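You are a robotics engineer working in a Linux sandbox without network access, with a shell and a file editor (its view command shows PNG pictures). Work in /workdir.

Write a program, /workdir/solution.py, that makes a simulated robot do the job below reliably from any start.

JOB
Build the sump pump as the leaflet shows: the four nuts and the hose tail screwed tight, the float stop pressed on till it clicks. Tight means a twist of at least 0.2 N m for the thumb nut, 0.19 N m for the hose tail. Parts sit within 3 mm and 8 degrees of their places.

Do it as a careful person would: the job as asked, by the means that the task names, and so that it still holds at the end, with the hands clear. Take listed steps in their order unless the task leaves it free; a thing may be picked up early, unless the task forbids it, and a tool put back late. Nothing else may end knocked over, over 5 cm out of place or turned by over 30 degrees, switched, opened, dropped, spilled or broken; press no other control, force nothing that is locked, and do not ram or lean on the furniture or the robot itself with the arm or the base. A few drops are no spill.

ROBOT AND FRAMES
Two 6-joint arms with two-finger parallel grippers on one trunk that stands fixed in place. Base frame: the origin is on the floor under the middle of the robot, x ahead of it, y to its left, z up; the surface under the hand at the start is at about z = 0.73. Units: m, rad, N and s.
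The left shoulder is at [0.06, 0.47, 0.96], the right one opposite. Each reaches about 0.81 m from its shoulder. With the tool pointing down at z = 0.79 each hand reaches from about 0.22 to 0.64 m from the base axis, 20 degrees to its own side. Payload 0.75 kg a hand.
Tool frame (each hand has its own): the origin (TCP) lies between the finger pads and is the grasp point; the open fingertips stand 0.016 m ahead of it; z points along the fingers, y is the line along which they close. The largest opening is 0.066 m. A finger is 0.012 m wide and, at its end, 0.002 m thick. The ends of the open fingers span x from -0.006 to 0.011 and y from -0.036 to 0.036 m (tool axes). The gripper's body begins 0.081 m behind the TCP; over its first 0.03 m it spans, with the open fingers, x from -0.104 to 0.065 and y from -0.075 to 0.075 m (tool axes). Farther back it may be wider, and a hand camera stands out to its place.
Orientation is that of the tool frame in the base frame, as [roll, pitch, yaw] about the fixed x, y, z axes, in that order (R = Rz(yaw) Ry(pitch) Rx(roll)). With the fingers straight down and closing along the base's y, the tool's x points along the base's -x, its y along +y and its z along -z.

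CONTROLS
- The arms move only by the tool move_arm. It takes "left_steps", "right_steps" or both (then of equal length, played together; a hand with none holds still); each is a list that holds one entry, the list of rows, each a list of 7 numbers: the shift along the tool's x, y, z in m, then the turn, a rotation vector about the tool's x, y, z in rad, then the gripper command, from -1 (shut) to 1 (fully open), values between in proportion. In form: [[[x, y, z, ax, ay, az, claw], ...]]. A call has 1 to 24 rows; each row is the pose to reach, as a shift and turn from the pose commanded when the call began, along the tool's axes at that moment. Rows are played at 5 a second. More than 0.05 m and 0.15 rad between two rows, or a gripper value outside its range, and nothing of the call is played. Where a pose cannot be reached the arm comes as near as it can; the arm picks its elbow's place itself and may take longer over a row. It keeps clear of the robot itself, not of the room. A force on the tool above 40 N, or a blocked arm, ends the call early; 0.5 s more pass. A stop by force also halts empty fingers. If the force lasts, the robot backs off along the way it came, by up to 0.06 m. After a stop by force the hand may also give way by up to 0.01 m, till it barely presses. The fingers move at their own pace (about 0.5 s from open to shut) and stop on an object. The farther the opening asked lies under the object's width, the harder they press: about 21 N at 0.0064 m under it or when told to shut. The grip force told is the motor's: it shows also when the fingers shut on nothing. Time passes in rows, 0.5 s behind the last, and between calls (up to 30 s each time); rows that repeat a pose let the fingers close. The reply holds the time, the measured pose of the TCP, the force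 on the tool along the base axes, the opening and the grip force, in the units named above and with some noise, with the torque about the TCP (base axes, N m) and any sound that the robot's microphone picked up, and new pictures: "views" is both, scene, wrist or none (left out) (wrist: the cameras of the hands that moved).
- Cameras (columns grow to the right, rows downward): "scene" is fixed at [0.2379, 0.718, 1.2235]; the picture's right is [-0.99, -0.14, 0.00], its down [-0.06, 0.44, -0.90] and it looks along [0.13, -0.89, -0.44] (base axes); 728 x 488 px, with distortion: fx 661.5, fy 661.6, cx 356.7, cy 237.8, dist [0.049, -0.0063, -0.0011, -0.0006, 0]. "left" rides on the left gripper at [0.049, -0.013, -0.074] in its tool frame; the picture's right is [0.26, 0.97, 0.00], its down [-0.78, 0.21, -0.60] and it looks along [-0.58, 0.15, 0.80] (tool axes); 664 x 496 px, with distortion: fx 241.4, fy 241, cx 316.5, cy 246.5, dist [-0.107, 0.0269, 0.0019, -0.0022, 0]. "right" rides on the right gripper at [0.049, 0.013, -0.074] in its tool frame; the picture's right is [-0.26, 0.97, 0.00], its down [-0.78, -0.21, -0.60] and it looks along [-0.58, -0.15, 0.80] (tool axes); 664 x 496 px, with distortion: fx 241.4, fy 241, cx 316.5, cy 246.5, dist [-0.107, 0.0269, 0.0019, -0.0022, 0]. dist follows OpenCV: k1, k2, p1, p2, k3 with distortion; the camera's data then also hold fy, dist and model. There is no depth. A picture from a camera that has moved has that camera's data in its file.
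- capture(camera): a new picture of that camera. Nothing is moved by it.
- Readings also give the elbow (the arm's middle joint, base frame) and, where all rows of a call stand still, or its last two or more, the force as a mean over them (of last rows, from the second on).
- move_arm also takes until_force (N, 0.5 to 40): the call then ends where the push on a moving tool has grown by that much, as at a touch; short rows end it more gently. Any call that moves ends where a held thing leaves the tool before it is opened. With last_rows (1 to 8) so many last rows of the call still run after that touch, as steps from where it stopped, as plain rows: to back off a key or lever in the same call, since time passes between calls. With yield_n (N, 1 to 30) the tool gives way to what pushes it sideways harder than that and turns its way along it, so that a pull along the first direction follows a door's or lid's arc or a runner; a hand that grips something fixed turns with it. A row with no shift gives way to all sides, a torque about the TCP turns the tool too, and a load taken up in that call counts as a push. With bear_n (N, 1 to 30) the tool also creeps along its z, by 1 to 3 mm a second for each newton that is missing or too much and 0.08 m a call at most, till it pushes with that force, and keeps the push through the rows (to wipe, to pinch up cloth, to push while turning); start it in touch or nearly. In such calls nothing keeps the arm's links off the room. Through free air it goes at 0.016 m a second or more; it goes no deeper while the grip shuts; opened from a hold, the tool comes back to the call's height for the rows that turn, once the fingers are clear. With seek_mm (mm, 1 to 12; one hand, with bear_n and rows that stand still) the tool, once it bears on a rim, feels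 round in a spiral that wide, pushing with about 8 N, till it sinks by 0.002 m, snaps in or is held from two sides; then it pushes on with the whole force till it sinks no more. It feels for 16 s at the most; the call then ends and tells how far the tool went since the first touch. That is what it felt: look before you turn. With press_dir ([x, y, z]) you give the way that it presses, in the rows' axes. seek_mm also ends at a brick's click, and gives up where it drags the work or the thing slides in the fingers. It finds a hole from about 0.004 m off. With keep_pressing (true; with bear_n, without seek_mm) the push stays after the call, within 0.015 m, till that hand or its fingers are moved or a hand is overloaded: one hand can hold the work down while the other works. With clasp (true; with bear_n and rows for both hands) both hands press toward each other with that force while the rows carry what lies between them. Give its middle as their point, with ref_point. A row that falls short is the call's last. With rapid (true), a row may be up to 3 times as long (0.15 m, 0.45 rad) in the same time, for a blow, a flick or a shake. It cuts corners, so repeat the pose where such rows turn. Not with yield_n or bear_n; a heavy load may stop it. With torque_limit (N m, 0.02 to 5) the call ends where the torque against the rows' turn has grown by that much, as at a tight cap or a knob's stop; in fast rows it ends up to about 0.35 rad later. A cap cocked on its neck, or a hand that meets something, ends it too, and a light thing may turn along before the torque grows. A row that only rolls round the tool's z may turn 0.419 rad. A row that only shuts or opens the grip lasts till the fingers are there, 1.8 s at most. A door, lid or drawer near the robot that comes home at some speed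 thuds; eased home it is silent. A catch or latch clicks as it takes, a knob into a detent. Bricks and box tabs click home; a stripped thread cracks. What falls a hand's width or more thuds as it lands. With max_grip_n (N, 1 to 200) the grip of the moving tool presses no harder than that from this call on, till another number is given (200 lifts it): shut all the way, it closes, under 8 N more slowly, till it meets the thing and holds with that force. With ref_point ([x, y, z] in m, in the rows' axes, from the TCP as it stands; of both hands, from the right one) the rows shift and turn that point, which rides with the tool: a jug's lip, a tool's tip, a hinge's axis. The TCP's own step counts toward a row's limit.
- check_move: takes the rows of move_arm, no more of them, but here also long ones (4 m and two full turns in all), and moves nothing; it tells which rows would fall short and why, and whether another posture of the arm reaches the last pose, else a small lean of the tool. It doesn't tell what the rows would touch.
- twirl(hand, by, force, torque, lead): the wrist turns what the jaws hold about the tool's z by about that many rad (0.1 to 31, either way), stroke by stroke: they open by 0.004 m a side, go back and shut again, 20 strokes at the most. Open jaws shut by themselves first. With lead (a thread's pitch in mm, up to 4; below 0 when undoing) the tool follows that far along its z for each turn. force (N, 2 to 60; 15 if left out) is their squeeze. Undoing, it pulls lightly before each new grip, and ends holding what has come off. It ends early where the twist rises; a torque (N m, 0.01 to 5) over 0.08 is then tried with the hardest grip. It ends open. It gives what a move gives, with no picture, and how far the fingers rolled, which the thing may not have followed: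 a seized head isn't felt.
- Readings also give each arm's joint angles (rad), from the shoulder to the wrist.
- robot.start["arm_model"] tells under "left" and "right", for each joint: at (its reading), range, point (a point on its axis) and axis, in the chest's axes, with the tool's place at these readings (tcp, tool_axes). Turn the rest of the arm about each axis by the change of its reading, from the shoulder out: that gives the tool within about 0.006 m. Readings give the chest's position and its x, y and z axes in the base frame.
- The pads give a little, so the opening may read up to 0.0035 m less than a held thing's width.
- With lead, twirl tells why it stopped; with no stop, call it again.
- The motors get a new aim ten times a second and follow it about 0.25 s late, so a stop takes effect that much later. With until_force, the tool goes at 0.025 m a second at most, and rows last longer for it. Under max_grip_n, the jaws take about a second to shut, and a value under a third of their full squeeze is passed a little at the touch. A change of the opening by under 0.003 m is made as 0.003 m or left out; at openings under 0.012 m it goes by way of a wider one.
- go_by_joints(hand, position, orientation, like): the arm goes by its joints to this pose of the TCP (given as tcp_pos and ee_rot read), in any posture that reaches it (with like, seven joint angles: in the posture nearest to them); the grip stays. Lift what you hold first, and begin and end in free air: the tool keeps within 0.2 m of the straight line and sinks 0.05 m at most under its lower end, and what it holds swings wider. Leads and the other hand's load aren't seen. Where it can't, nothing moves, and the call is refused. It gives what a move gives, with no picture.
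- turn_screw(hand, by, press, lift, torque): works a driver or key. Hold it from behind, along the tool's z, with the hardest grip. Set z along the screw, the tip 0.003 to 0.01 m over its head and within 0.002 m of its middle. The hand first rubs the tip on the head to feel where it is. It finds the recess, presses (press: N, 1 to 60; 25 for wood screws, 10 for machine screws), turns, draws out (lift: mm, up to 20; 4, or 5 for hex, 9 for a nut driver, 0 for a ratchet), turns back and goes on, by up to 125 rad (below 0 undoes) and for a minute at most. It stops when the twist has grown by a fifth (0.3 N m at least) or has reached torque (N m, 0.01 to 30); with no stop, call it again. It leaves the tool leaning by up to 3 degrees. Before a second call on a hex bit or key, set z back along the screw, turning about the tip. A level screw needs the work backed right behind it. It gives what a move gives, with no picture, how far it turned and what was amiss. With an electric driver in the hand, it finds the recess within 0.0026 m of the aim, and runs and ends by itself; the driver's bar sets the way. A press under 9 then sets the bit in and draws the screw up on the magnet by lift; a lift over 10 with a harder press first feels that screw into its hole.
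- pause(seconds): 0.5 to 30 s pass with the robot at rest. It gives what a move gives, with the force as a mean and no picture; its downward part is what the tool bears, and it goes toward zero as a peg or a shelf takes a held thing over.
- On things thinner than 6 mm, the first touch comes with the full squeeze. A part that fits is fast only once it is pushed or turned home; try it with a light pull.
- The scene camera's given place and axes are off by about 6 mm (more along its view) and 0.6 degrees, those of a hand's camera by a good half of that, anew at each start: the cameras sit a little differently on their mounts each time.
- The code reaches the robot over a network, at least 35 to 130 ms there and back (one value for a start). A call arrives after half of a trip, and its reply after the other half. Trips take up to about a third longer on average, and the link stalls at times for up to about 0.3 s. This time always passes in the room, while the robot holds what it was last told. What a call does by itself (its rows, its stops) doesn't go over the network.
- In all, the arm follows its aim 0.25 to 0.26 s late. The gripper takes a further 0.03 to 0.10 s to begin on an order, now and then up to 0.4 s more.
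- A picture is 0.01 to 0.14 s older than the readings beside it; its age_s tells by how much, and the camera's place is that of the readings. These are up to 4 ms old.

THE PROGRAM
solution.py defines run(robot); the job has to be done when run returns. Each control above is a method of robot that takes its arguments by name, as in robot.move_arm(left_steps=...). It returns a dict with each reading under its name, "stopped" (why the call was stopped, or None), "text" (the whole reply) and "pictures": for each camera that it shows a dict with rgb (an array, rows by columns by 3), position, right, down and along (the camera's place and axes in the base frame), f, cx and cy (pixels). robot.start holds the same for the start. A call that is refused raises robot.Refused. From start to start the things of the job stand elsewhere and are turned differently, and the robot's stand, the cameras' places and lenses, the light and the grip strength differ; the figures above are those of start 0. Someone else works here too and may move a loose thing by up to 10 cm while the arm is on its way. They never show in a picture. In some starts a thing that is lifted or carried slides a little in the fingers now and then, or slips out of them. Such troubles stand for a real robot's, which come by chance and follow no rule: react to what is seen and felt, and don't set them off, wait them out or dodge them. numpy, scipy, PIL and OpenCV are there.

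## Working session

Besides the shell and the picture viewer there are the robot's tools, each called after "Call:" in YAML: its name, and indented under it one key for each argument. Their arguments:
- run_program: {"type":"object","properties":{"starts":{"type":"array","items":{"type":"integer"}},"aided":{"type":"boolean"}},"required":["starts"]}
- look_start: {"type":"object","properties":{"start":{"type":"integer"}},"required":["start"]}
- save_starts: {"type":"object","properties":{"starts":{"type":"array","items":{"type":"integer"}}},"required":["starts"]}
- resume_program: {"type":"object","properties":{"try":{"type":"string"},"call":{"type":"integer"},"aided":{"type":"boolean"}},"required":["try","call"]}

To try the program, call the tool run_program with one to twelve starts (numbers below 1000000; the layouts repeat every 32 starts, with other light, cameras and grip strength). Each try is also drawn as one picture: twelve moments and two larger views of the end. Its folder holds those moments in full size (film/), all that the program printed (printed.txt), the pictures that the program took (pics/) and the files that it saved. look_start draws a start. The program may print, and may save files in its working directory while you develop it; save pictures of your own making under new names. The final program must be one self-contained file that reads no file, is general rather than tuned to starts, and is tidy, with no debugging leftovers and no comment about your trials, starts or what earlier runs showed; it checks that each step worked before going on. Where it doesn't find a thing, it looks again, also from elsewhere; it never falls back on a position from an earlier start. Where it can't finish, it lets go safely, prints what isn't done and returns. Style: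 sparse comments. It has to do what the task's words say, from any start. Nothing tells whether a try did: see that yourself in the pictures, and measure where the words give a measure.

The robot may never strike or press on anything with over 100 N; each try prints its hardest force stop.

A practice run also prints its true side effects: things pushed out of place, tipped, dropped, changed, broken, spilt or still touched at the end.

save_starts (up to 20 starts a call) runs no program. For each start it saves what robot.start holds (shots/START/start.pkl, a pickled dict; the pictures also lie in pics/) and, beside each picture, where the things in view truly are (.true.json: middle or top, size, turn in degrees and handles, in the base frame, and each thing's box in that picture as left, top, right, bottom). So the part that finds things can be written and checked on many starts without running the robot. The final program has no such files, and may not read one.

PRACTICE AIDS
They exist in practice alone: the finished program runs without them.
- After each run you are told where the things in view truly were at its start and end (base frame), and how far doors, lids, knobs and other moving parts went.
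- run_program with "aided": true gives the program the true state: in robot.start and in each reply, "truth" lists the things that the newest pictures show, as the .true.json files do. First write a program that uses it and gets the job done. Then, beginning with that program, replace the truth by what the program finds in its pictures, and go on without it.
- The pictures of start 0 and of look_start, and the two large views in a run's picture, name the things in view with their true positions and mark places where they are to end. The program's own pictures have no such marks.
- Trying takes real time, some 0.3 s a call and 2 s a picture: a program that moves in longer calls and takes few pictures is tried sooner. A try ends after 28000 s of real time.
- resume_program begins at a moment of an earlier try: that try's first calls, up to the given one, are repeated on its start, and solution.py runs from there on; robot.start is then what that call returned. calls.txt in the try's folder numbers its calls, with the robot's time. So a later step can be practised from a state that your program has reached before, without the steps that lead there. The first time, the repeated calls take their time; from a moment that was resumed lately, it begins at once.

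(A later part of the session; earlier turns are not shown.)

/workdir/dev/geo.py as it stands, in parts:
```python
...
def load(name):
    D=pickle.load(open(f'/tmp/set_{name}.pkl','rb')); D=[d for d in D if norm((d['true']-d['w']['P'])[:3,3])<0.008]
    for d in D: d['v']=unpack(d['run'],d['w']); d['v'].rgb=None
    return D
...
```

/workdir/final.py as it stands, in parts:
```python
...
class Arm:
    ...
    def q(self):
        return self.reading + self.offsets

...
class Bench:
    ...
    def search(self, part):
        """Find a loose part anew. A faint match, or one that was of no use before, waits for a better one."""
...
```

Call:
run_program:
  starts: [200,201,202,203,204,205,206,207,208,209,210,211]
  aided: false

```text
start 200: the program ran to its end; ended at 1963 s after 1300 calls; force stops 0; side effects: none; picture: runs/048_start200/film.png
truly, at the start (base frame, m): pump foot middle [0.361, -0.008, 0.794], turned -175.0 degrees; inlet screen middle [0.356, 0.122, 0.75], turned 129.0 degrees; ceramic shaft middle [0.548, 0.08, 0.779], turned -90.0 degrees; thrust bush middle [0.588, 0.06, 0.746], turned 162.0 degrees; pump casing middle [0.57, 0.348, 0.764], turned -140.0 degrees; impeller middle [0.282, -0.196, 0.764], turned -73.0 degrees; casing seal middle [0.543, -0.13, 0.754], turned -90.0 degrees; pump motor middle [0.529, -0.31, 0.781], turned -74.0 degrees; stud washer middle [0.403, 0.192, 0.751], turned -90.0 degrees; stud washer middle [0.403, 0.244, 0.751], turned -90.0 degrees; stud washer middle [0.348, 0.192, 0.751], turned -90.0 degrees; stud washer middle [0.348, 0.244, 0.751], turned -90.0 degrees; check valve middle [0.246, 0.122, 0.737], turned -43.0 degrees; switch float middle [0.369, -0.325, 0.76],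 turned -135.0 degrees; thumb nut middle [0.568, -0.017, 0.749], turned 127.0 degrees; thumb nut middle [0.448, 0.124, 0.749], turned 17.0 degrees
truly, at the end (base frame, m): pump foot middle [0.359, -0.007, 0.793], turned -177.0 degrees; inlet screen middle [0.354, -0.007, 0.761], turned 132.0 degrees; pump casing middle [0.33, -0.009, 0.792], turned -177.0 degrees; pump motor middle [0.354, -0.007, 0.833], turned -177.0 degrees; stud washer middle [0.309, -0.056, 0.801], turned -161.0 degrees; stud washer middle [0.305, 0.037, 0.801], turned 93.0 degrees; stud washer middle [0.403, -0.052, 0.802], turned -17.0 degrees; stud washer middle [0.399, 0.041, 0.802], turned -11.0 degrees; switch float middle [0.453, -0.002, 0.78], turned 108.0 degrees; thumb nut middle [0.305, 0.037, 0.809], turned 93.0 degrees; thumb nut middle [0.398, 0.042, 0.81], turned -101.0 degrees; thumb nut middle [0.403, -0.052, 0.811], turned 20.0 degrees; thumb nut middle [0.309, -0.057, 0.809], turned -19.0 degrees; hose tail middle [0.266, -0.012, 0.825], turned -93.0 degrees; float stop middle [0.451, -0.002, 0.845], turned -176.0 degrees
Fitted the ceramic shaft.
Fitted the inlet screen.
Fitted the thrust bush.
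Fitted the pump casing.
Fitted the impeller.
Fitted the casing seal.
Fitted the pump motor.
Fitted the stud washer.
Fitted the stud washer.
Trying again: the stud washer does not go in.
Fitted the stud washer.
Fitted the stud washer.
Fitted the thumb nut, at 0.23 N m.
Fitted the thumb nut, at 0.25 N m.
Fitted the thumb nut, at 0.25 N m.
Fitted the thumb nut, at 0.22 N m.
Fitted the check valve.
Fitted the hose tail, at 0.25 N m.
Fitted the switch float.
Fitted the float stop.
The pump is built.

start 201: the program ran to its end; ended at 2633 s after 1657 calls; force stops 0; side effects: none; picture: runs/048_start201/film.png
truly, at the start (base frame, m): pump foot middle [0.453, -0.125, 0.794], turned -90.0 degrees; inlet screen middle [0.58, 0.017, 0.75], turned 6.0 degrees; ceramic shaft middle [0.598, -0.07, 0.779], turned -90.0 degrees; thrust bush middle [0.634, -0.104, 0.746], turned 117.0 degrees; pump casing middle [0.565, 0.173, 0.764], turned -176.0 degrees; impeller middle [0.611, -0.192, 0.764], turned 120.0 degrees; casing seal middle [0.593, -0.28, 0.754], turned -90.0 degrees; pump motor middle [0.563, -0.415, 0.781], turned -90.0 degrees; stud washer middle [0.453, 0.042, 0.751], turned -90.0 degrees; stud washer middle [0.453, 0.094, 0.751], turned -90.0 degrees; stud washer middle [0.398, 0.042, 0.751], turned -90.0 degrees; stud washer middle [0.398, 0.094, 0.751], turned -90.0 degrees; check valve middle [0.342, 0.104, 0.759], turned -25.0 degrees; switch float middle [0.453, -0.299, 0.76], turned 20.0 degrees; thumb nut middle [0.518, -0.326, 0.749], turned 177.0 degrees; thumb nut middle [0.309, -0.433, 0.737], turned -31.0 degrees
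truly, at the end (base frame, m): pump foot middle [0.447, -0.131, 0.794], turned -91.0 degrees; inlet screen middle [0.447, -0.136, 0.762], turned 81.0 degrees; pump casing middle [0.447, -0.161, 0.794], turned -91.0 degrees; pump motor middle [0.447, -0.136, 0.835], turned -91.0 degrees; stud washer middle [0.399, -0.182, 0.803], turned 4.0 degrees; thumb nut middle [0.493, -0.184, 0.811], turned 143.0 degrees; thumb nut middle [0.399, -0.183, 0.811], turned -173.0 degrees; thumb nut middle [0.494, -0.09, 0.811], turned 80.0 degrees; hose tail middle [0.446, -0.224, 0.828], turned 94.0 degrees
Trying again: the ceramic shaft does not go in.
Fitted the ceramic shaft.
Fitted the inlet screen.
Fitted the thrust bush.
Fitted the pump casing.
Fitted the impeller.
Fitted the casing seal.
Fitted the pump motor.
Fitted the stud washer.
Trying again: the left arm: stopped in row 6 (left hand): the held thing left the tool; the commanded pose is now the measured one.
Fitted the stud washer.
Trying again: the left arm: stopped in row 2 (left hand): the held thing left the tool; the commanded pose is now the measured one.
Fitted the stud washer.
Trying again: the fingers missed the stud washer.
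Trying again: something is in the way of the fingers at the stud washer.
Trying again: the fingers missed the stud washer.
Trying again: the fingers missed the stud washer.
Trying again: the fingers missed the stud washer.
Fitted the stud washer.
Fitted the thumb nut, at 0.22 N m.
Fitted the thumb nut, at 0.20 N m.
Fitted the thumb nut, at 0.22 N m.
Fitted the thumb nut, at 0.22 N m.
Fitted the check valve.
Fitted the hose tail, at 0.24 N m.
Fitted the switch float.
Fitted the float stop.
The pump is built.

start 202: the program ran to its end; ended at 1899 s after 1262 calls; force stops 0; side effects: none; picture: runs/048_start202/film.png
truly, at the start (base frame, m): pump foot middle [0.454, -0.062, 0.794], turned -86.0 degrees; inlet screen middle [0.598, 0.05, 0.75], turned -90.0 degrees; ceramic shaft middle [0.598, -0.02, 0.779], turned -90.0 degrees; thrust bush middle [0.532, -0.245, 0.746], turned 38.0 degrees; pump casing middle [0.576, 0.276, 0.764], turned -46.0 degrees; impeller middle [0.363, -0.246, 0.764], turned 92.0 degrees; casing seal middle [0.593, -0.23, 0.754], turned -90.0 degrees; pump motor middle [0.507, -0.503, 0.778], turned 50.0 degrees; stud washer middle [0.453, 0.092, 0.751], turned -90.0 degrees; stud washer middle [0.453, 0.144, 0.751], turned -90.0 degrees; stud washer middle [0.398, 0.092, 0.751], turned -90.0 degrees; stud washer middle [0.398, 0.144, 0.751], turned -90.0 degrees; check valve middle [0.56, -0.032, 0.759], turned -29.0 degrees; switch float middle [0.334, -0.428, 0.76], turned -91.0 degrees; thumb nut middle [0.326, -0.047, 0.749], turned 81.0 degrees; thumb nut middle [0.459, -0.36, 0.749], turned 119.0 degrees
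truly, at the end (base frame, m): pump foot middle [0.424, -0.084, 0.794], turned -100.0 degrees; inlet screen middle [0.424, -0.09, 0.762], turned -99.0 degrees; pump casing middle [0.42, -0.114, 0.794], turned -100.0 degrees; pump motor middle [0.423, -0.089, 0.835], turned -100.0 degrees; stud washer middle [0.385, -0.035, 0.803], turned -115.0 degrees; stud washer middle [0.462, -0.143, 0.803], turned -69.0 degrees; stud washer middle [0.477, -0.051, 0.803], turned 65.0 degrees; check valve middle [0.409, -0.176, 0.809], turned -68.0 degrees; switch float middle [0.44, 0.007, 0.78], turned -175.0 degrees; thumb nut middle [0.477, -0.051, 0.811], turned 59.0 degrees; thumb nut middle [0.462, -0.143, 0.811], turned 70.0 degrees; thumb nut middle [0.369, -0.128, 0.811], turned -37.0 degrees; thumb nut middle [0.385, -0.035, 0.811], turned 32.0 degrees; hose tail middle [0.409, -0.177, 0.828], turned 171.0 degrees; float stop middle [0.44, 0.007, 0.845], turned 46.0 degrees
Fitted the ceramic shaft.
Fitted the inlet screen.
Fitted the thrust bush.
Fitted the pump casing.
Fitted the impeller.
Fitted the casing seal.
Fitted the pump motor.
Fitted the stud washer.
Fitted the stud washer.
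Fitted the stud washer.
Fitted the stud washer.
Fitted the thumb nut, at 0.36 N m.
Fitted the thumb nut, at 0.26 N m.
Fitted the thumb nut, at 0.21 N m.
Fitted the thumb nut, at 0.25 N m.
Fitted the check valve.
Fitted the hose tail, at 0.30 N m.
Fitted the switch float.
Fitted the float stop.
The pump is built.

start 203: the program ran to its end; ended at 2169 s after 1556 calls; force stops 0; side effects: none; picture: runs/048_start203/film.png
truly, at the start (base frame, m): pump foot middle [0.357, -0.027, 0.794], turned 70.0 degrees; inlet screen middle [0.517, 0.17, 0.75], turned 90.0 degrees; ceramic shaft middle [0.592, 0.024, 0.779], turned -90.0 degrees; thrust bush middle [0.355, -0.229, 0.746], turned 11.0 degrees; pump casing middle [0.587, 0.318, 0.764], turned -92.0 degrees; impeller middle [0.604, -0.107, 0.764], turned -10.0 degrees; casing seal middle [0.587, -0.186, 0.754], turned -90.0 degrees; pump motor middle [0.625, -0.322, 0.781], turned 177.0 degrees; stud washer middle [0.447, 0.136, 0.751], turned -90.0 degrees; stud washer middle [0.447, 0.188, 0.751], turned -90.0 degrees; stud washer middle [0.392, 0.136, 0.751], turned -90.0 degrees; stud washer middle [0.392, 0.188, 0.751], turned -90.0 degrees; check valve middle [0.363, 0.314, 0.759], turned 141.0 degrees; switch float middle [0.512, -0.137, 0.76], turned -90.0 degrees; thumb nut middle [0.456, -0.446, 0.741], turned 40.0 degrees; thumb nut middle [0.303, -0.384, 0.743], turned 88.0 degrees
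truly, at the end (base frame, m): pump foot middle [0.36, -0.027, 0.794], turned 67.0 degrees; inlet screen middle [0.362, -0.023, 0.762], turned 52.0 degrees; pump casing middle [0.371, 0.0, 0.794], turned 68.0 degrees; pump motor middle [0.361, -0.022, 0.835], turned 67.0 degrees; stud washer middle [0.301, -0.048, 0.803], turned 173.0 degrees; stud washer middle [0.336, 0.039, 0.803], turned 38.0 degrees; check valve middle [0.394, 0.059, 0.809], turned -157.0 degrees; switch float middle [0.324, -0.112, 0.78], turned 173.0 degrees; thumb nut middle [0.423, 0.003, 0.811], turned 61.0 degrees; thumb nut middle [0.3, -0.048, 0.811], turned -177.0 degrees; thumb nut middle [0.336, 0.039, 0.811], turned -161.0 degrees; hose tail middle [0.395, 0.059, 0.828], turned -119.0 degrees; float stop middle [0.324, -0.113, 0.845], turned -118.0 degrees
Fitted the ceramic shaft.
Fitted the inlet screen.
Fitted the thrust bush.
Fitted the pump casing.
Fitted the impeller.
Fitted the casing seal.
Fitted the pump motor.
Fitted the stud washer.
Fitted the stud washer.
Fitted the stud washer.
Fitted the stud washer.
Fitted the thumb nut, at 0.21 N m.
Fitted the thumb nut, at 0.23 N m.
Fitted the thumb nut, at 0.20 N m.
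Trying again: the thumb nut withstands only 0.20 N m.
Fitted the thumb nut, at 0.20 N m.
Trying again: the left arm: stopped in row 12 (left hand): the held thing left the tool; the commanded pose is now the measured one.
Fitted the check valve.
Fitted the hose tail, at 0.20 N m.
Fitted the switch float.
Fitted the float stop.
The pump is built.

start 204: the program ran to its end; ended at 3731 s after 2253 calls; force stops 0; side effects: none; picture: runs/048_start204/film.png
truly, at the start (base frame, m): pump foot middle [0.494, 0.006, 0.794], turned -91.0 degrees; inlet screen middle [0.643, 0.127, 0.75], turned -91.0 degrees; ceramic shaft middle [0.641, 0.057, 0.779], turned -91.0 degrees; thrust bush middle [0.637, -0.267, 0.746], turned -176.0 degrees; pump casing middle [0.631, 0.326, 0.764], turned -151.0 degrees; impeller middle [0.629, -0.012, 0.764], turned -3.0 degrees; casing seal middle [0.63, -0.153, 0.754], turned -91.0 degrees; pump motor middle [0.538, -0.315, 0.781], turned 85.0 degrees; stud washer middle [0.499, 0.173, 0.751], turned -91.0 degrees; stud washer middle [0.5, 0.225, 0.751], turned -91.0 degrees; stud washer middle [0.444, 0.174, 0.751], turned -91.0 degrees; stud washer middle [0.445, 0.226, 0.751], turned -91.0 degrees; check valve middle [0.471, 0.377, 0.759], turned 91.0 degrees; switch float middle [0.362, -0.28, 0.76], turned 113.0 degrees; thumb nut middle [0.447, -0.217, 0.749], turned 139.0 degrees; thumb nut middle [0.538, -0.178, 0.749], turned -117.0 degrees
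truly, at the end (base frame, m): pump foot middle [0.469, -0.005, 0.794], turned -94.0 degrees; inlet screen middle [0.469, -0.01, 0.762], turned -125.0 degrees; pump casing middle [0.467, -0.035, 0.794], turned -94.0 degrees; pump motor middle [0.468, -0.01, 0.835], turned -94.0 degrees; stud washer middle [0.512, -0.06, 0.803], turned -20.0 degrees; stud washer middle [0.418, -0.054, 0.803], turned 114.0 degrees; switch float middle [0.362, -0.279, 0.76], turned 113.0 degrees; thumb nut middle [0.425, 0.04, 0.811], turned -65.0 degrees; thumb nut middle [0.54, -0.17, 0.749], turned -148.0 degrees; thumb nut middle [0.513, -0.06, 0.811], turned -125.0 degrees; thumb nut middle [0.518, 0.034, 0.811], turned 8.0 degrees; hose tail middle [0.349, 0.167, 0.76], turned -112.0 degrees; float stop middle [0.675, -0.326, 0.75], turned 65.0 degrees
Fitted the ceramic shaft.
Fitted the inlet screen.
Trying again: the thrust bush does not go in.
Fitted the thrust bush.
Fitted the pump casing.
Fitted the impeller.
Fitted the casing seal.
Fitted the pump motor.
Fitted the stud washer.
Fitted the stud washer.
Fitted the stud washer.
Fitted the stud washer.
Fitted the thumb nut, at 0.25 N m.
Fitted the thumb nut, at 0.26 N m.
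Trying again: no way was found to move the thumb nut.
Trying again: the thumb nut could not be brought to its place.
Trying again: the thumb nut was not found.
Fitted the thumb nut, at 0.30 N m.
Trying again: the thumb nut was not found.
Trying again: the thumb nut was not found.
Trying again: the thumb nut was not found.
Trying again: the thumb nut was not found.
Trying again: the thumb nut was not found.
Trying again: the thumb nut was not found.
Trying again: the thumb nut was not found.
Stopped: the thumb nut was not found.
Not done: thumb nut, check valve, hose tail, switch float, float stop

start 205: the program ran to its end; ended at 1933 s after 1282 calls; force stops 0; side effects: none; picture: runs/048_start205/film.png
truly, at the start (base frame, m): pump foot middle [0.506, -0.16, 0.794], turned 82.0 degrees; inlet screen middle [0.362, 0.051, 0.747], turned 116.0 degrees; ceramic shaft middle [0.648, -0.12, 0.779], turned -90.0 degrees; thrust bush middle [0.571, 0.034, 0.746], turned -166.0 degrees; pump casing middle [0.661, 0.169, 0.764], turned 50.0 degrees; impeller middle [0.377, -0.254, 0.764], turned 48.0 degrees; casing seal middle [0.643, -0.33, 0.754], turned -90.0 degrees; pump motor middle [0.683, -0.477, 0.781], turned 163.0 degrees; stud washer middle [0.503, -0.008, 0.751], turned -90.0 degrees; stud washer middle [0.503, 0.044, 0.751], turned -90.0 degrees; stud washer middle [0.448, -0.008, 0.751], turned -90.0 degrees; stud washer middle [0.448, 0.044, 0.751], turned -90.0 degrees; check valve middle [0.363, -0.127, 0.747], turned -13.0 degrees; switch float middle [0.528, -0.541, 0.76], turned 52.0 degrees; thumb nut middle [0.381, -0.418, 0.749], turned -128.0 degrees; thumb nut middle [0.437, -0.471, 0.749], turned -93.0 degrees
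truly, at the end (base frame, m): pump foot middle [0.471, -0.172, 0.794], turned 98.0 degrees; inlet screen middle [0.47, -0.167, 0.762], turned 171.0 degrees; pump casing middle [0.466, -0.141, 0.794], turned 98.0 degrees; pump motor middle [0.47, -0.167, 0.835], turned 98.0 degrees; stud washer middle [0.43, -0.219, 0.803], turned -7.0 degrees; stud washer middle [0.417, -0.126, 0.803], turned -157.0 degrees; switch float middle [0.483, -0.264, 0.78], turned 44.0 degrees; thumb nut middle [0.43, -0.22, 0.811], turned -86.0 degrees; thumb nut middle [0.417, -0.126, 0.811], turned -4.0 degrees; hose tail middle [0.458, -0.079, 0.828], turned 69.0 degrees; float stop middle [0.483, -0.264, 0.845], turned 105.0 degrees; sump pump board middle [0.533, -0.18, 0.742], turned -90.0 degrees
Fitted the ceramic shaft.
Fitted the inlet screen.
Fitted the thrust bush.
Fitted the pump casing.
Trying again: the right arm: stopped in row 9 (right hand): the held thing left the tool; the commanded pose is now the measured one.
Fitted the impeller.
Fitted the casing seal.
Fitted the pump motor.
Fitted the stud washer.
Fitted the stud washer.
Fitted the stud washer.
Fitted the stud washer.
Fitted the thumb nut, at 0.27 N m.
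Fitted the thumb nut, at 0.30 N m.
Fitted the thumb nut, at 0.28 N m.
Fitted the thumb nut, at 0.25 N m.
Fitted the check valve.
Fitted the hose tail, at 0.34 N m.
Fitted the switch float.
Fitted the float stop.
The pump is built.

start 206: the program ran to its end; ended at 2335 s after 1600 calls; force stops 0; side effects: none; picture: runs/048_start206/film.png
truly, at the start (base frame, m): pump foot middle [0.481, -0.099, 0.794], turned -87.0 degrees; inlet screen middle [0.529, 0.101, 0.75], turned -173.0 degrees; ceramic shaft middle [0.622, -0.036, 0.779], turned -87.0 degrees; thrust bush middle [0.579, -0.085, 0.746], turned 113.0 degrees; pump casing middle [0.663, 0.212, 0.763], turned -87.0 degrees; impeller middle [0.488, -0.283, 0.764], turned -180.0 degrees; casing seal middle [0.629, -0.246, 0.754], turned -87.0 degrees; pump motor middle [0.644, -0.44, 0.781], turned 66.0 degrees; stud washer middle [0.472, 0.068, 0.751], turned -87.0 degrees; stud washer middle [0.469, 0.12, 0.751], turned -87.0 degrees; stud washer middle [0.417, 0.065, 0.751], turned -87.0 degrees; stud washer middle [0.414, 0.117, 0.751], turned -87.0 degrees; check valve middle [0.487, 0.246, 0.759], turned -69.0 degrees; switch float middle [0.469, -0.395, 0.76], turned 150.0 degrees; thumb nut middle [0.38, -0.09, 0.749], turned 92.0 degrees; thumb nut middle [0.353, -0.37, 0.743], turned 91.0 degrees
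truly, at the end (base frame, m): pump foot middle [0.448, -0.122, 0.794], turned -85.0 degrees; inlet screen middle [0.449, -0.126, 0.762], turned -124.0 degrees; pump casing middle [0.45, -0.153, 0.794], turned -85.0 degrees; pump motor middle [0.449, -0.127, 0.835], turned -85.0 degrees; stud washer middle [0.398, -0.084, 0.803], turned -97.0 degrees; stud washer middle [0.406, -0.178, 0.803], turned -161.0 degrees; switch float middle [0.441, -0.03, 0.78], turned -175.0 degrees; thumb nut middle [0.499, -0.17, 0.811], turned 11.0 degrees; thumb nut middle [0.406, -0.178, 0.811], turned -40.0 degrees; thumb nut middle [0.398, -0.084, 0.811], turned -136.0 degrees; hose tail middle [0.455, -0.216, 0.828], turned 27.0 degrees; float stop middle [0.441, -0.03, 0.845], turned -168.0 degrees
Fitted the ceramic shaft.
Trying again: the inlet screen could not be brought to its place.
Fitted the inlet screen.
Fitted the thrust bush.
Fitted the pump casing.
Fitted the impeller.
Fitted the casing seal.
Fitted the pump motor.
Fitted the stud washer.
Fitted the stud washer.
Trying again: the fingers missed the stud washer.
Fitted the stud washer.
Fitted the stud washer.
Fitted the thumb nut, at 0.32 N m.
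Fitted the thumb nut, at 0.32 N m.
Fitted the thumb nut, at 0.36 N m.
Fitted the thumb nut, at 0.31 N m.
Fitted the check valve.
Fitted the hose tail, at 0.35 N m.
Fitted the switch float.
Fitted the float stop.
The pump is built.

start 207: the program ran to its end; ended at 2000 s after 1285 calls; force stops 0; side effects: none; picture: runs/048_start207/film.png
truly, at the start (base frame, m): pump foot middle [0.453, -0.075, 0.794], turned -90.0 degrees; inlet screen middle [0.597, 0.05, 0.75], turned -90.0 degrees; ceramic shaft middle [0.597, -0.02, 0.779], turned -90.0 degrees; thrust bush middle [0.623, 0.116, 0.746], turned -13.0 degrees; pump casing middle [0.485, 0.294, 0.764], turned 116.0 degrees; impeller middle [0.306, -0.3, 0.759], turned -155.0 degrees; casing seal middle [0.593, -0.23, 0.754], turned -90.0 degrees; pump motor middle [0.66, -0.386, 0.779], turned 76.0 degrees; stud washer middle [0.452, 0.092, 0.751], turned -90.0 degrees; stud washer middle [0.452, 0.144, 0.751], turned -90.0 degrees; stud washer middle [0.397, 0.091, 0.751], turned -90.0 degrees; stud washer middle [0.397, 0.143, 0.751], turned -90.0 degrees; check valve middle [0.35, 0.139, 0.759], turned -180.0 degrees; switch float middle [0.348, -0.388, 0.76], turned 114.0 degrees; thumb nut middle [0.365, -0.451, 0.749], turned -6.0 degrees; thumb nut middle [0.329, -0.222, 0.749], turned -98.0 degrees
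truly, at the end (base frame, m): pump foot middle [0.414, -0.107, 0.794], turned -101.0 degrees; inlet screen middle [0.413, -0.112, 0.762], turned -86.0 degrees; pump casing middle [0.409, -0.137, 0.794], turned -101.0 degrees; pump motor middle [0.414, -0.111, 0.835], turned -101.0 degrees; stud washer middle [0.469, -0.074, 0.803], turned -11.0 degrees; stud washer middle [0.451, -0.167, 0.803], turned -136.0 degrees; stud washer middle [0.358, -0.148, 0.803], turned -3.0 degrees; switch float middle [0.433, -0.015, 0.78], turned 133.0 degrees; thumb nut middle [0.376, -0.056, 0.811], turned 80.0 degrees; thumb nut middle [0.469, -0.074, 0.811], turned -124.0 degrees; thumb nut middle [0.451, -0.167, 0.811], turned 106.0 degrees; thumb nut middle [0.358, -0.149, 0.811], turned 156.0 degrees; hose tail middle [0.396, -0.199, 0.828], turned -117.0 degrees; float stop middle [0.432, -0.015, 0.845], turned -81.0 degrees
Fitted the ceramic shaft.
Fitted the inlet screen.
Fitted the thrust bush.
Fitted the pump casing.
Fitted the impeller.
Fitted the casing seal.
Fitted the pump motor.
Trying again: the stud washer does not go in.
Fitted the stud washer.
Fitted the stud washer.
Fitted the stud washer.
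Fitted the stud washer.
Fitted the thumb nut, at 0.26 N m.
Fitted the thumb nut, at 0.30 N m.
Fitted the thumb nut, at 0.26 N m.
Fitted the thumb nut, at 0.31 N m.
Fitted the check valve.
Fitted the hose tail, at 0.34 N m.
Fitted the switch float.
Fitted the float stop.
The pump is built.

start 208: the program ran to its end; ended at 1973 s after 1353 calls; force stops 0; side effects: none; picture: runs/048_start208/film.png
truly, at the start (base frame, m): pump foot middle [0.405, -0.002, 0.794], turned 64.0 degrees; inlet screen middle [0.569, 0.161, 0.75], turned -15.0 degrees; ceramic shaft middle [0.598, 0.096, 0.779], turned -90.0 degrees; thrust bush middle [0.631, 0.059, 0.746], turned 75.0 degrees; pump casing middle [0.549, 0.309, 0.764], turned 85.0 degrees; impeller middle [0.593, -0.024, 0.764], turned -90.0 degrees; casing seal middle [0.593, -0.114, 0.754], turned -90.0 degrees; pump motor middle [0.562, -0.249, 0.781], turned -90.0 degrees; stud washer middle [0.453, 0.208, 0.751], turned -90.0 degrees; stud washer middle [0.453, 0.26, 0.751], turned -90.0 degrees; stud washer middle [0.398, 0.208, 0.751], turned -90.0 degrees; stud washer middle [0.398, 0.26, 0.751], turned -90.0 degrees; check valve middle [0.36, 0.355, 0.759], turned 76.0 degrees; switch float middle [0.464, -0.228, 0.76], turned 76.0 degrees; thumb nut middle [0.425, -0.302, 0.749], turned 126.0 degrees; thumb nut middle [0.555, 0.028, 0.749], turned 60.0 degrees
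truly, at the end (base frame, m): pump foot middle [0.395, 0.012, 0.794], turned 68.0 degrees; inlet screen middle [0.398, 0.016, 0.762], turned -52.0 degrees; pump casing middle [0.405, 0.039, 0.794], turned 68.0 degrees; pump motor middle [0.396, 0.016, 0.835], turned 68.0 degrees; check valve middle [0.429, 0.098, 0.809], turned 54.0 degrees; switch float middle [0.359, -0.075, 0.78], turned -30.0 degrees; thumb nut middle [0.336, -0.009, 0.811], turned 121.0 degrees; thumb nut middle [0.371, 0.078, 0.811], turned 14.0 degrees; thumb nut middle [0.458, 0.042, 0.811], turned 6.0 degrees; thumb nut middle [0.423, -0.045, 0.811], turned -136.0 degrees; hose tail middle [0.429, 0.097, 0.828], turned 7.0 degrees; float stop middle [0.36, -0.074, 0.845], turned 56.0 degrees
Fitted the ceramic shaft.
Fitted the inlet screen.
Fitted the thrust bush.
Fitted the pump casing.
Fitted the impeller.
Fitted the casing seal.
Fitted the pump motor.
Fitted the stud washer.
Trying again: the stud washer has to be aimed anew.
Fitted the stud washer.
Fitted the stud washer.
Fitted the stud washer.
Fitted the thumb nut, at 0.30 N m.
Fitted the thumb nut, at 0.27 N m.
Fitted the thumb nut, at 0.30 N m.
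Fitted the thumb nut, at 0.28 N m.
Fitted the check valve.
Fitted the hose tail, at 0.31 N m.
Fitted the switch float.
Fitted the float stop.
The pump is built.

start 209: the program ran to its end; ended at 1979 s after 1274 calls; force stops 0; side effects: none; picture: runs/048_start209/film.png
truly, at the start (base frame, m): pump foot middle [0.412, -0.113, 0.794], turned 80.0 degrees; inlet screen middle [0.623, 0.015, 0.75], turned 105.0 degrees; ceramic shaft middle [0.648, -0.07, 0.779], turned -90.0 degrees; thrust bush middle [0.681, -0.1, 0.746], turned 148.0 degrees; pump casing middle [0.608, 0.145, 0.764], turned -90.0 degrees; impeller middle [0.643, -0.19, 0.764], turned -90.0 degrees; casing seal middle [0.643, -0.28, 0.754], turned -90.0 degrees; pump motor middle [0.662, -0.477, 0.781], turned 105.0 degrees; stud washer middle [0.503, 0.042, 0.751], turned -90.0 degrees; stud washer middle [0.503, 0.094, 0.751], turned -90.0 degrees; stud washer middle [0.448, 0.042, 0.751], turned -90.0 degrees; stud washer middle [0.448, 0.094, 0.751], turned -90.0 degrees; check valve middle [0.544, 0.258, 0.759], turned -63.0 degrees; switch float middle [0.377, -0.483, 0.76], turned -25.0 degrees; thumb nut middle [0.525, -0.401, 0.749], turned 112.0 degrees; thumb nut middle [0.466, -0.288, 0.749], turned 44.0 degrees
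truly, at the end (base frame, m): pump foot middle [0.413, -0.112, 0.794], turned 79.0 degrees; inlet screen middle [0.414, -0.108, 0.762], turned 93.0 degrees; pump casing middle [0.419, -0.083, 0.794], turned 79.0 degrees; pump motor middle [0.414, -0.107, 0.835], turned 79.0 degrees; stud washer middle [0.36, -0.145, 0.803], turned -41.0 degrees; stud washer middle [0.452, -0.162, 0.803], turned 67.0 degrees; switch float middle [0.395, -0.203, 0.78], turned -66.0 degrees; thumb nut middle [0.452, -0.162, 0.811], turned 50.0 degrees; thumb nut middle [0.359, -0.145, 0.811], turned 23.0 degrees; thumb nut middle [0.377, -0.052, 0.811], turned -93.0 degrees; thumb nut middle [0.469, -0.07, 0.811], turned -77.0 degrees; hose tail middle [0.431, -0.021, 0.828], turned -77.0 degrees; float stop middle [0.396, -0.204, 0.845], turned 76.0 degrees
Fitted the ceramic shaft.
Fitted the inlet screen.
Fitted the thrust bush.
Fitted the pump casing.
Fitted the impeller.
Fitted the casing seal.
Fitted the pump motor.
Fitted the stud washer.
Fitted the stud washer.
Fitted the stud washer.
Fitted the stud washer.
Fitted the thumb nut, at 0.27 N m.
Fitted the thumb nut, at 0.26 N m.
Fitted the thumb nut, at 0.27 N m.
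Fitted the thumb nut, at 0.28 N m.
Fitted the check valve.
Fitted the hose tail, at 0.31 N m.
Fitted the switch float.
Fitted the float stop.
The pump is built.

start 210: the program ran to its end; ended at 2185 s after 1459 calls; force stops 0; side effects: none; picture: runs/048_start210/film.png
truly, at the start (base frame, m): pump foot middle [0.403, -0.075, 0.794], turned -90.0 degrees; inlet screen middle [0.529, 0.049, 0.75], turned -180.0 degrees; ceramic shaft middle [0.548, -0.02, 0.779], turned -90.0 degrees; thrust bush middle [0.31, 0.037, 0.746], turned 178.0 degrees; pump casing middle [0.519, 0.193, 0.764], turned -109.0 degrees; impeller middle [0.543, -0.14, 0.764], turned -90.0 degrees; casing seal middle [0.543, -0.23, 0.754], turned -90.0 degrees; pump motor middle [0.513, -0.365, 0.781], turned -90.0 degrees; stud washer middle [0.403, 0.092, 0.751], turned -90.0 degrees; stud washer middle [0.403, 0.144, 0.751], turned -90.0 degrees; stud washer middle [0.348, 0.092, 0.751], turned -90.0 degrees; stud washer middle [0.348, 0.144, 0.751], turned -90.0 degrees; check valve middle [0.233, 0.216, 0.737], turned -102.0 degrees; switch float middle [0.47, -0.475, 0.76], turned 127.0 degrees; thumb nut middle [0.383, -0.459, 0.749], turned 74.0 degrees; thumb nut middle [0.264, -0.221, 0.742], turned 66.0 degrees
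truly, at the end (base frame, m): pump foot middle [0.402, -0.077, 0.794], turned -91.0 degrees; inlet screen middle [0.402, -0.083, 0.762], turned 165.0 degrees; pump casing middle [0.402, -0.108, 0.794], turned -91.0 degrees; pump motor middle [0.403, -0.082, 0.835], turned -91.0 degrees; stud washer middle [0.354, -0.128, 0.803], turned -107.0 degrees; stud washer middle [0.448, -0.13, 0.803], turned 44.0 degrees; stud washer middle [0.449, -0.036, 0.803], turned 44.0 degrees; switch float middle [0.403, 0.016, 0.78], turned 172.0 degrees; thumb nut middle [0.356, -0.034, 0.811], turned 164.0 degrees; thumb nut middle [0.354, -0.128, 0.811], turned -171.0 degrees; thumb nut middle [0.448, -0.13, 0.811], turned 81.0 degrees; thumb nut middle [0.45, -0.036, 0.811], turned 27.0 degrees; hose tail middle [0.401, -0.171, 0.828], turned -3.0 degrees; float stop middle [0.403, 0.016, 0.845], turned -62.0 degrees
Fitted the ceramic shaft.
Fitted the inlet screen.
Fitted the thrust bush.
Fitted the pump casing.
Fitted the impeller.
Fitted the casing seal.
Trying again: the right arm: stopped in row 9 (right hand): the held thing left the tool; the commanded pose is now the measured one.
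Fitted the pump motor.
Fitted the stud washer.
Fitted the stud washer.
Fitted the stud washer.
Fitted the stud washer.
Fitted the thumb nut, at 0.21 N m.
Fitted the thumb nut, at 0.22 N m.
Fitted the thumb nut, at 0.22 N m.
Fitted the thumb nut, at 0.22 N m.
Fitted the check valve.
Fitted the hose tail, at 0.25 N m.
Fitted the switch float.
Fitted the float stop.
The pump is built.

start 211: the program ran to its end; ended at 1875 s after 1252 calls; force stops 0; side effects: none; picture: runs/048_start211/film.png
truly, at the start (base frame, m): pump foot middle [0.392, -0.107, 0.794], turned 97.0 degrees; inlet screen middle [0.525, 0.064, 0.75], turned -87.0 degrees; ceramic shaft middle [0.528, -0.006, 0.779], turned -87.0 degrees; thrust bush middle [0.492, -0.014, 0.746], turned -176.0 degrees; pump casing middle [0.504, 0.28, 0.764], turned -39.0 degrees; impeller middle [0.523, -0.076, 0.764], turned 112.0 degrees; casing seal middle [0.533, -0.216, 0.754], turned -87.0 degrees; pump motor middle [0.577, -0.397, 0.781], turned 6.0 degrees; stud washer middle [0.378, 0.1, 0.751], turned -87.0 degrees; stud washer middle [0.376, 0.152, 0.751], turned -87.0 degrees; stud washer middle [0.324, 0.097, 0.751], turned -87.0 degrees; stud washer middle [0.321, 0.149, 0.751], turned -87.0 degrees; check valve middle [0.554, 0.138, 0.759], turned 10.0 degrees; switch float middle [0.466, -0.3, 0.76], turned -164.0 degrees; thumb nut middle [0.249, -0.228, 0.743], turned -87.0 degrees; thumb nut middle [0.26, -0.025, 0.749], turned 168.0 degrees
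truly, at the end (base frame, m): pump foot middle [0.392, -0.108, 0.794], turned 96.0 degrees; inlet screen middle [0.392, -0.104, 0.762], turned -81.0 degrees; pump casing middle [0.389, -0.079, 0.794], turned 96.0 degrees; pump motor middle [0.392, -0.103, 0.835], turned 96.0 degrees; stud washer middle [0.35, -0.155, 0.803], turned -141.0 degrees; stud washer middle [0.443, -0.146, 0.803], turned -36.0 degrees; switch float middle [0.402, -0.201, 0.78], turned 145.0 degrees; thumb nut middle [0.433, -0.052, 0.811], turned 70.0 degrees; thumb nut middle [0.443, -0.145, 0.811], turned 84.0 degrees; thumb nut middle [0.34, -0.062, 0.811], turned -68.0 degrees; thumb nut middle [0.35, -0.155, 0.811], turned 123.0 degrees; hose tail middle [0.383, -0.017, 0.828], turned 99.0 degrees; float stop middle [0.402, -0.201, 0.845], turned 61.0 degrees
Fitted the ceramic shaft.
Fitted the inlet screen.
Fitted the thrust bush.
Fitted the pump casing.
Fitted the impeller.
Fitted the casing seal.
Fitted the pump motor.
Fitted the stud washer.
Fitted the stud washer.
Fitted the stud washer.
Fitted the stud washer.
Fitted the thumb nut, at 0.26 N m.
Fitted the thumb nut, at 0.23 N m.
Fitted the thumb nut, at 0.21 N m.
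Fitted the thumb nut, at 0.20 N m.
Fitted the check valve.
Fitted the hose tail, at 0.24 N m.
Fitted the switch float.
Fitted the float stop.
The pump is built.
```

```bash
cd /workdir/runs; ls 048_start204 048_start204/film; ls 048_start204/pics | wc -l; head -5 048_start204/calls.txt | cut -c1-250; ls 048_start204/pics | head -4; cat 048_start204/pics/$(ls 048_start204/pics | grep json | head -1)
```

```text
048_start204:
calls.txt
film
film.png
pics
printed.txt
solution.py

048_start204/film:
00_0s.png
01_86s.png
02_187s.png
03_366s.png
04_694s.png
05_955s.png
06_1317s.png
07_1623s.png
08_2216s.png
09_3022s.png
10_3351s.png
11_3731s.png
1222
1 0.1 s capture
2 3.3 s go_by_joints
3 6.1 s move_arm
4 6.9 s go_by_joints
5 9.4 s move_arm
000_left.json
000_left.png
000_right.json
000_right.png
{"position": [0.3593, 0.2738, 1.0597], "right": [-0.2526, 0.9675, 0.0104], "down": [0.7873, 0.1993, 0.5836], "along": [0.5626, 0.1556, -0.812], "f": 241.4, "cx": 316.5, "cy": 246.5, "fy": 241.0, "dist": [-0.107, 0.0269, 0.0019, -0.0022, 0], "model": "radial", "age_s": 0.046}
```

View /workdir/runs/048_start204/film.png

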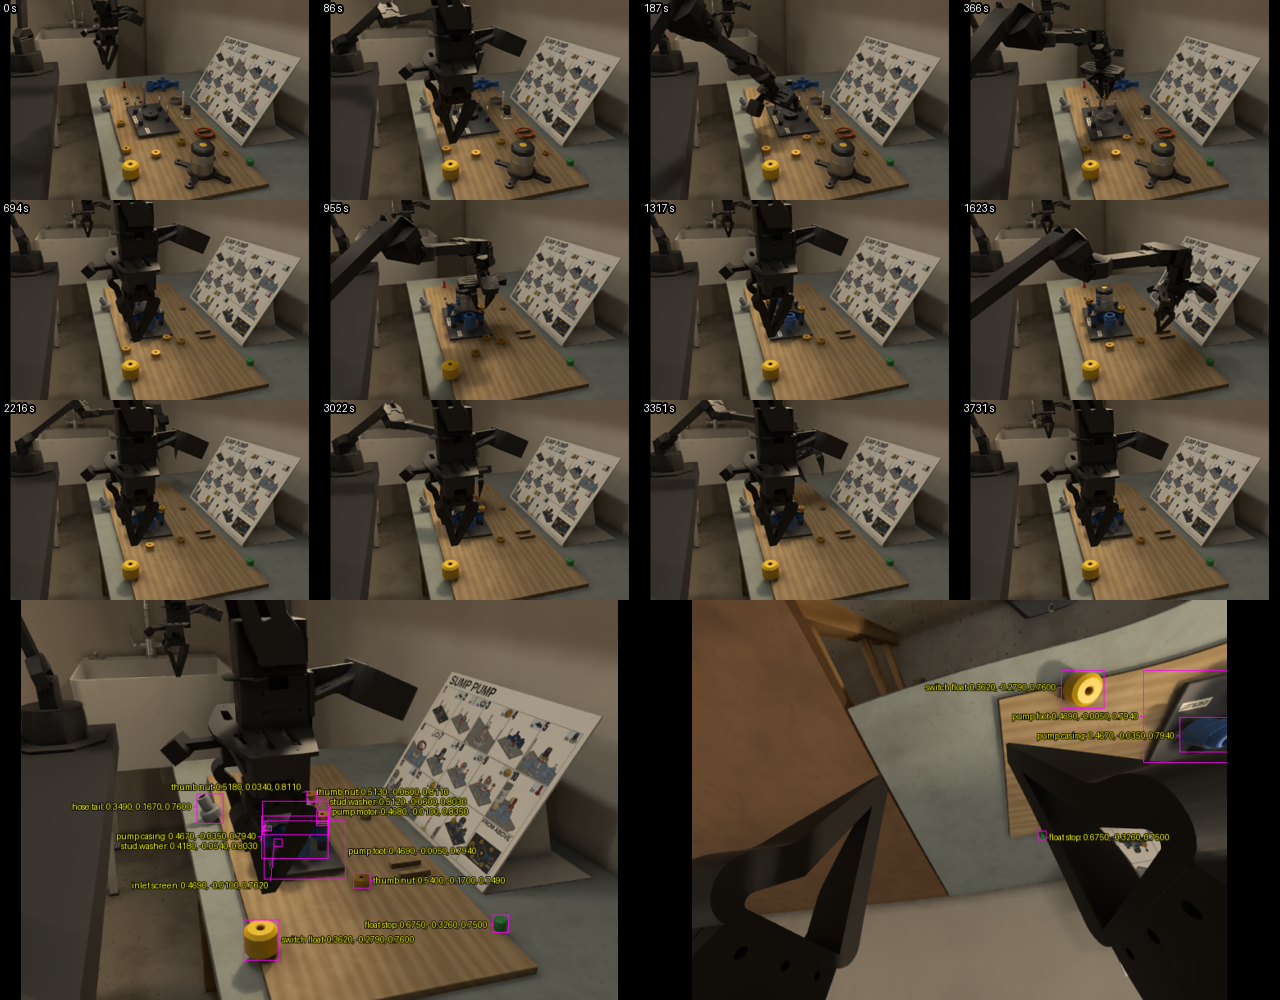

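```bash
cd /workdir/runs/048_start204; python3 - <<'EOF'
import json,glob,re,numpy as np
calls=[l.split() for l in open('calls.txt')]
caps=[(int(c[0]),float(c[1])) for c in calls if c[3]=='capture']
fs=sorted(glob.glob('pics/*.json'),key=lambda f:int(re.search(r'(\d+)_',f).group(1)))
print(len(caps),len(fs),fs[:6],fs[-1])
fs=[f for f in fs if not f.startswith('pics/000')]
for (c,t),f in zip(caps,fs):
    if 1380<t<2300:
        j=json.load(open(f)); p=np.array(j['position']); v=np.array(j['along'])-0.5*np.array(j['down']); q=p+v*(0.75-p[2])/v[2]
        print(c,t,f[5:-5],(p*1e3).round().astype(int),(q[:2]*1e3).round().astype(int))
EOF
```

```text
608 611 ['pics/000_left.json', 'pics/000_scene.json', 'pics/000_right.json', 'pics/001_right.json', 'pics/007_right.json', 'pics/010_right.json'] pics/2328_right.json
897 1386.1 953_right [ 495 -200  903] [ 517 -186]
899 1388.2 956_right [ 495 -203  862] [ 512 -191]
905 1395.2 962_right [ 494 -203  900] [ 516 -189]
907 1397.3 964_right [ 464 -211  901] [ 483 -190]
918 1411.8 975_right [ 462 -212  898] [ 481 -187]
920 1415.5 977_right [ 498 -225  905] [ 497 -196]
922 1417.8 979_right [ 498 -225  862] [ 497 -204]
926 1423.2 983_right [ 498 -224  906] [ 497 -196]
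928 1426.8 985_right [ 483 -190  905] [ 509 -182]
938 1439.5 995_right [ 485 -190  898] [ 511 -180]
940 1441.9 997_right [ 486 -188  905] [ 512 -181]
942 1444.2 999_right [ 485 -188  862] [ 505 -181]
948 1451.2 1005_right [ 485 -188  905] [ 512 -180]
950 1454.5 1007_right [ 516 -229  903] [ 523 -196]
960 1466.9 1018_right [ 523 -223  896] [ 531 -193]
962 1475.1 1020_right [ 494 -201  911] [ 519 -185]
972 1492.6 1030_right [ 525 -204  915] [ 523 -204]
974 1496.6 1032_right [ 524 -106  912] [ 520 -200]
976 1499.4 1034_right [ 526 -204  995] [ 522 -202]
978 1501.7 1036_right [ 535 -173  918] [ 532 -172]
980 1505.3 1038_right [536 -81 907] [ 531 -172]
982 1514.9 1040_right [ 512 -138  908] [ 524 -161]
993 1532.4 1051_right [ 521 -200  918] [ 519 -199]
995 1534.8 1053_right [ 518 -104  909] [ 514 -197]
997 1537.6 1055_right [ 518 -200  997] [ 515 -198]
999 1539.9 1058_right [ 537 -176  916] [ 534 -175]
1001 1543.5 1060_right [537 -81 907] [ 532 -173]
1004 1555.9 1063_right [ 496 -201  908] [ 520 -187]
1016 1575.7 1075_right [ 546 -205  916] [ 545 -204]
1019 1583.5 1078_right [ 548 -107  907] [ 544 -199]
1021 1586.1 1080_right [ 547 -202  997] [ 545 -199]
1023 1588.4 1082_right [ 539 -176  918] [ 536 -173]
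1025 1591.5 1084_right [536 -80 909] [ 531 -172]
1028 1604.1 1087_right [ 498 -199  907] [ 521 -186]
1038 1622.7 1098_right [ 558 -192  914] [ 555 -192]
1040 1627.3 1100_right [559 -96 906] [ 556 -187]
1042 1630.4 1102_right [ 560 -191  998] [ 558 -186]
1044 1633.0 1104_right [ 540 -174  918] [ 537 -171]
1046 1635.9 1106_right [538 -80 909] [ 534 -172]
1049 1649.2 1109_right [ 489 -197  907] [ 512 -182]
1061 1667.5 1121_right [ 506 -180  915] [ 504 -180]
1063 1672.1 1123_right [506 -81 909] [ 501 -175]
1065 1675.4 1125_right [ 508 -175 1001] [ 507 -171]
1067 1677.8 1127_right [ 538 -176  915] [ 536 -174]
1069 1680.6 1129_right [537 -80 907] [ 532 -172]
1072 1693.8 1132_right [ 490 -192  906] [ 513 -178]
1082 1712.6 1143_right [ 514 -159  914] [ 511 -159]
1084 1716.2 1145_right [496 -73 914] [ 512 -156]
1086 1718.6 1147_right [ 515 -158  999] [ 512 -156]
1088 1720.9 1149_right [ 539 -175  918] [ 537 -173]
1090 1723.9 1151_right [536 -78 905] [ 532 -169]
1093 1736.2 1154_right [ 498 -200  907] [ 521 -186]
1105 1757.0 1166_right [ 548 -203  914] [ 546 -202]
1108 1764.9 1169_right [ 547 -105  903] [ 542 -196]
1110 1767.6 1171_right [ 549 -200 1002] [ 547 -197]
1112 1769.9 1173_right [ 538 -174  921] [ 537 -172]
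1114 1772.8 1175_right [539 -79 906] [ 535 -171]
1116 1782.5 1177_right [ 492 -164  910] [ 518 -170]
1127 1800.2 1189_right [ 529 -203  914] [ 526 -202]
1129 1804.2 1191_right [ 530 -107  910] [ 526 -199]
1131 1807.5 1193_right [ 531 -202  999] [ 528 -198]
1133 1810.0 1195_right [ 538 -176  914] [ 536 -174]
1135 1812.7 1197_right [538 -78 908] [ 533 -170]
1138 1825.3 1200_right [ 499 -198  908] [ 521 -184]
1150 1845.5 1212_right [ 555 -197  917] [ 553 -195]
1152 1849.5 1214_right [ 555 -100  909] [ 552 -193]
1154 1852.5 1216_right [ 555 -197  999] [ 554 -192]
1156 1854.9 1218_right [ 540 -173  918] [ 539 -170]
1158 1857.7 1220_right [538 -79 906] [ 533 -171]
1160 1860.9 1222_right [ 625 -213  993] [ 654 -195]
1162 1863.2 1224_right [556 -94 992] [552 -93]
1164 1866.0 1226_right [ 456 -192 1001] [ 455 -187]
1166 1868.3 1228_right [ 556 -298  995] [ 554 -295]
1170 1880.7 1232_left [672 419 994] [674 414]
1172 1883.2 1234_left [534 421 997] [536 418]
1174 1885.5 1236_left [380 428 999] [387 426]
1176 1888.9 1238_left [373 218 995] [375 214]
1178 1891.7 1240_left [524 214 994] [524 211]
1180 1894.0 1242_left [629 222 991] [662 204]
1182 1896.8 1245_left [567  65 961] [648  -2]
1184 1898.9 1247_left [490  29 990] [514   0]
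1186 1901.1 1249_left [366   6 993] [365   2]
1189 1909.9 1252_right [ 365 -205  993] [ 363 -205]
1191 1912.7 1254_right [ 514 -212  993] [ 511 -210]
1193 1915.6 1256_right [ 620 -230  987] [ 651 -213]
1195 1918.6 1258_right [ 646 -426  989] [ 643 -424]
1197 1921.1 1260_right [ 508 -422  996] [ 508 -419]
1199 1923.5 1262_right [ 359 -414  999] [ 360 -413]
1201 1935.7 1264_right [ 494 -200  908] [ 517 -185]
1212 1954.9 1275_right [ 534 -204  915] [ 532 -203]
1214 1958.8 1277_right [ 534 -107  906] [ 530 -198]
1216 1961.6 1279_right [ 537 -203  998] [ 534 -199]
1218 1964.0 1281_right [ 541 -172  918] [ 539 -169]
1220 1966.6 1283_right [538 -77 907] [ 533 -169]
1222 1969.6 1285_right [ 637 -205  992] [ 633 -201]
1224 1972.0 1287_right [ 536 -102  997] [ 533 -100]
1226 1974.5 1289_right [ 437 -200 1000] [ 435 -195]
1228 1976.8 1291_right [ 536 -303  997] [ 534 -299]
1232 1989.3 1295_left [671 415 997] [674 410]
1234 1992.0 1297_left [533 420 996] [536 417]
1236 1994.3 1299_left [381 426 998] [386 425]
1238 1997.7 1302_left [374 217 994] [376 214]
1240 2000.2 1304_left [524 212 993] [525 209]
1242 2002.6 1306_left [631 222 992] [665 203]
1244 2005.3 1308_left [569  66 960] [650   0]
1246 2007.4 1310_left [490  28 989] [513  -1]
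1248 2009.5 1312_left [366   7 994] [364   4]
1251 2018.3 1315_right [ 365 -204  995] [ 361 -204]
1253 2020.9 1317_right [ 514 -210  991] [ 511 -209]
1255 2023.9 1319_right [ 621 -230  985] [ 652 -213]
1257 2026.8 1321_right [ 646 -427  987] [ 643 -424]
1259 2029.4 1323_right [ 507 -422  994] [ 507 -420]
1261 2031.8 1325_right [ 359 -413 1000] [ 360 -410]
1263 2043.7 1327_right [ 497 -200  908] [ 520 -185]
1273 2062.1 1337_right [ 534 -203  917] [ 532 -203]
1275 2066.1 1339_right [ 534 -107  906] [ 529 -199]
1277 2068.6 1341_right [ 536 -202  996] [ 533 -199]
1279 2071.1 1343_right [ 539 -171  919] [ 537 -168]
1281 2073.2 1345_right [517 -86 914] [ 533 -169]
1283 2076.3 1347_right [ 636 -206  994] [ 632 -204]
1285 2078.8 1349_right [ 537 -103  994] [ 533 -100]
1287 2081.4 1351_right [ 436 -203 1000] [ 435 -197]
1289 2083.7 1353_right [ 535 -302  996] [ 532 -299]
1293 2096.0 1357_left [672 416 999] [674 411]
1295 2098.5 1359_left [533 421 993] [535 418]
1297 2100.9 1361_left [382 426 998] [388 425]
1299 2104.3 1364_left [374 218 996] [376 215]
1301 2107.1 1366_left [522 213 995] [523 210]
1303 2109.4 1368_left [631 222 993] [665 203]
1305 2112.1 1370_left [569  67 962] [650   1]
1307 2114.3 1372_left [489  27 989] [512  -2]
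1309 2116.4 1374_left [367   6 993] [365   3]
1312 2125.0 1377_right [ 363 -204  995] [ 360 -204]
1314 2127.8 1379_right [ 515 -212  992] [ 511 -210]
1316 2130.8 1381_right [ 619 -230  983] [ 648 -214]
1318 2133.7 1383_right [ 646 -427  986] [ 643 -423]
1320 2136.2 1385_right [ 508 -420  996] [ 508 -417]
1322 2138.7 1387_right [ 359 -413  999] [ 361 -413]
1324 2150.9 1389_right [ 489 -156  910] [ 515 -164]
1336 2170.0 1401_right [ 510 -178  920] [ 508 -177]
1338 2173.6 1403_right [508 -80 911] [ 503 -173]
1340 2176.6 1405_right [ 510 -175  997] [ 507 -172]
1342 2179.1 1407_right [ 540 -172  916] [ 538 -169]
1344 2181.2 1409_right [518 -87 913] [ 534 -169]
1346 2184.1 1411_right [ 610 -178  991] [ 607 -175]
1348 2186.4 1413_right [509 -75 992] [504 -73]
1350 2188.9 1415_right [ 411 -174 1000] [ 409 -170]
1352 2191.3 1417_right [ 510 -276  999] [ 509 -272]
1356 2203.4 1421_left [673 416 998] [675 411]
1358 2205.9 1423_left [532 421 994] [535 417]
1360 2208.2 1425_left [379 426 997] [385 424]
1362 2211.6 1427_left [371 220 996] [374 216]
1364 2214.1 1429_left [523 215 994] [524 212]
1366 2216.4 1432_left [630 220 992] [663 202]
1368 2219.2 1434_left [570  66 961] [650   0]
1370 2221.3 1436_left [491  27 984] [513   0]
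1372 2223.4 1438_left [365   6 994] [363   3]
1375 2232.1 1441_right [ 365 -202  995] [ 364 -202]
1377 2234.6 1443_right [ 514 -211  992] [ 511 -209]
1379 2237.5 1445_right [ 621 -230  990] [ 652 -213]
1381 2240.5 1447_right [ 646 -428  986] [ 640 -424]
1383 2243.0 1449_right [ 506 -422  994] [ 506 -419]
1385 2245.4 1451_right [ 357 -414  999] [ 358 -413]
1387 2256.6 1453_right [ 499 -196  908] [ 523 -182]
1399 2276.1 1465_right [ 555 -193  918] [ 554 -191]
1401 2280.0 1467_right [556 -96 909] [ 552 -188]
1403 2282.7 1469_right [ 555 -192  995] [ 551 -190]
1405 2285.2 1471_right [ 543 -172  918] [ 540 -170]
1407 2287.3 1473_right [518 -85 916] [ 534 -168]
1409 2291.0 1475_right [ 622 -210  989] [ 651 -191]
1411 2293.3 1477_right [556 -93 995] [552 -90]
1413 2296.1 1479_right [ 458 -189  998] [ 454 -186]
1415 2298.4 1481_right [ 558 -292  997] [ 556 -289]
```

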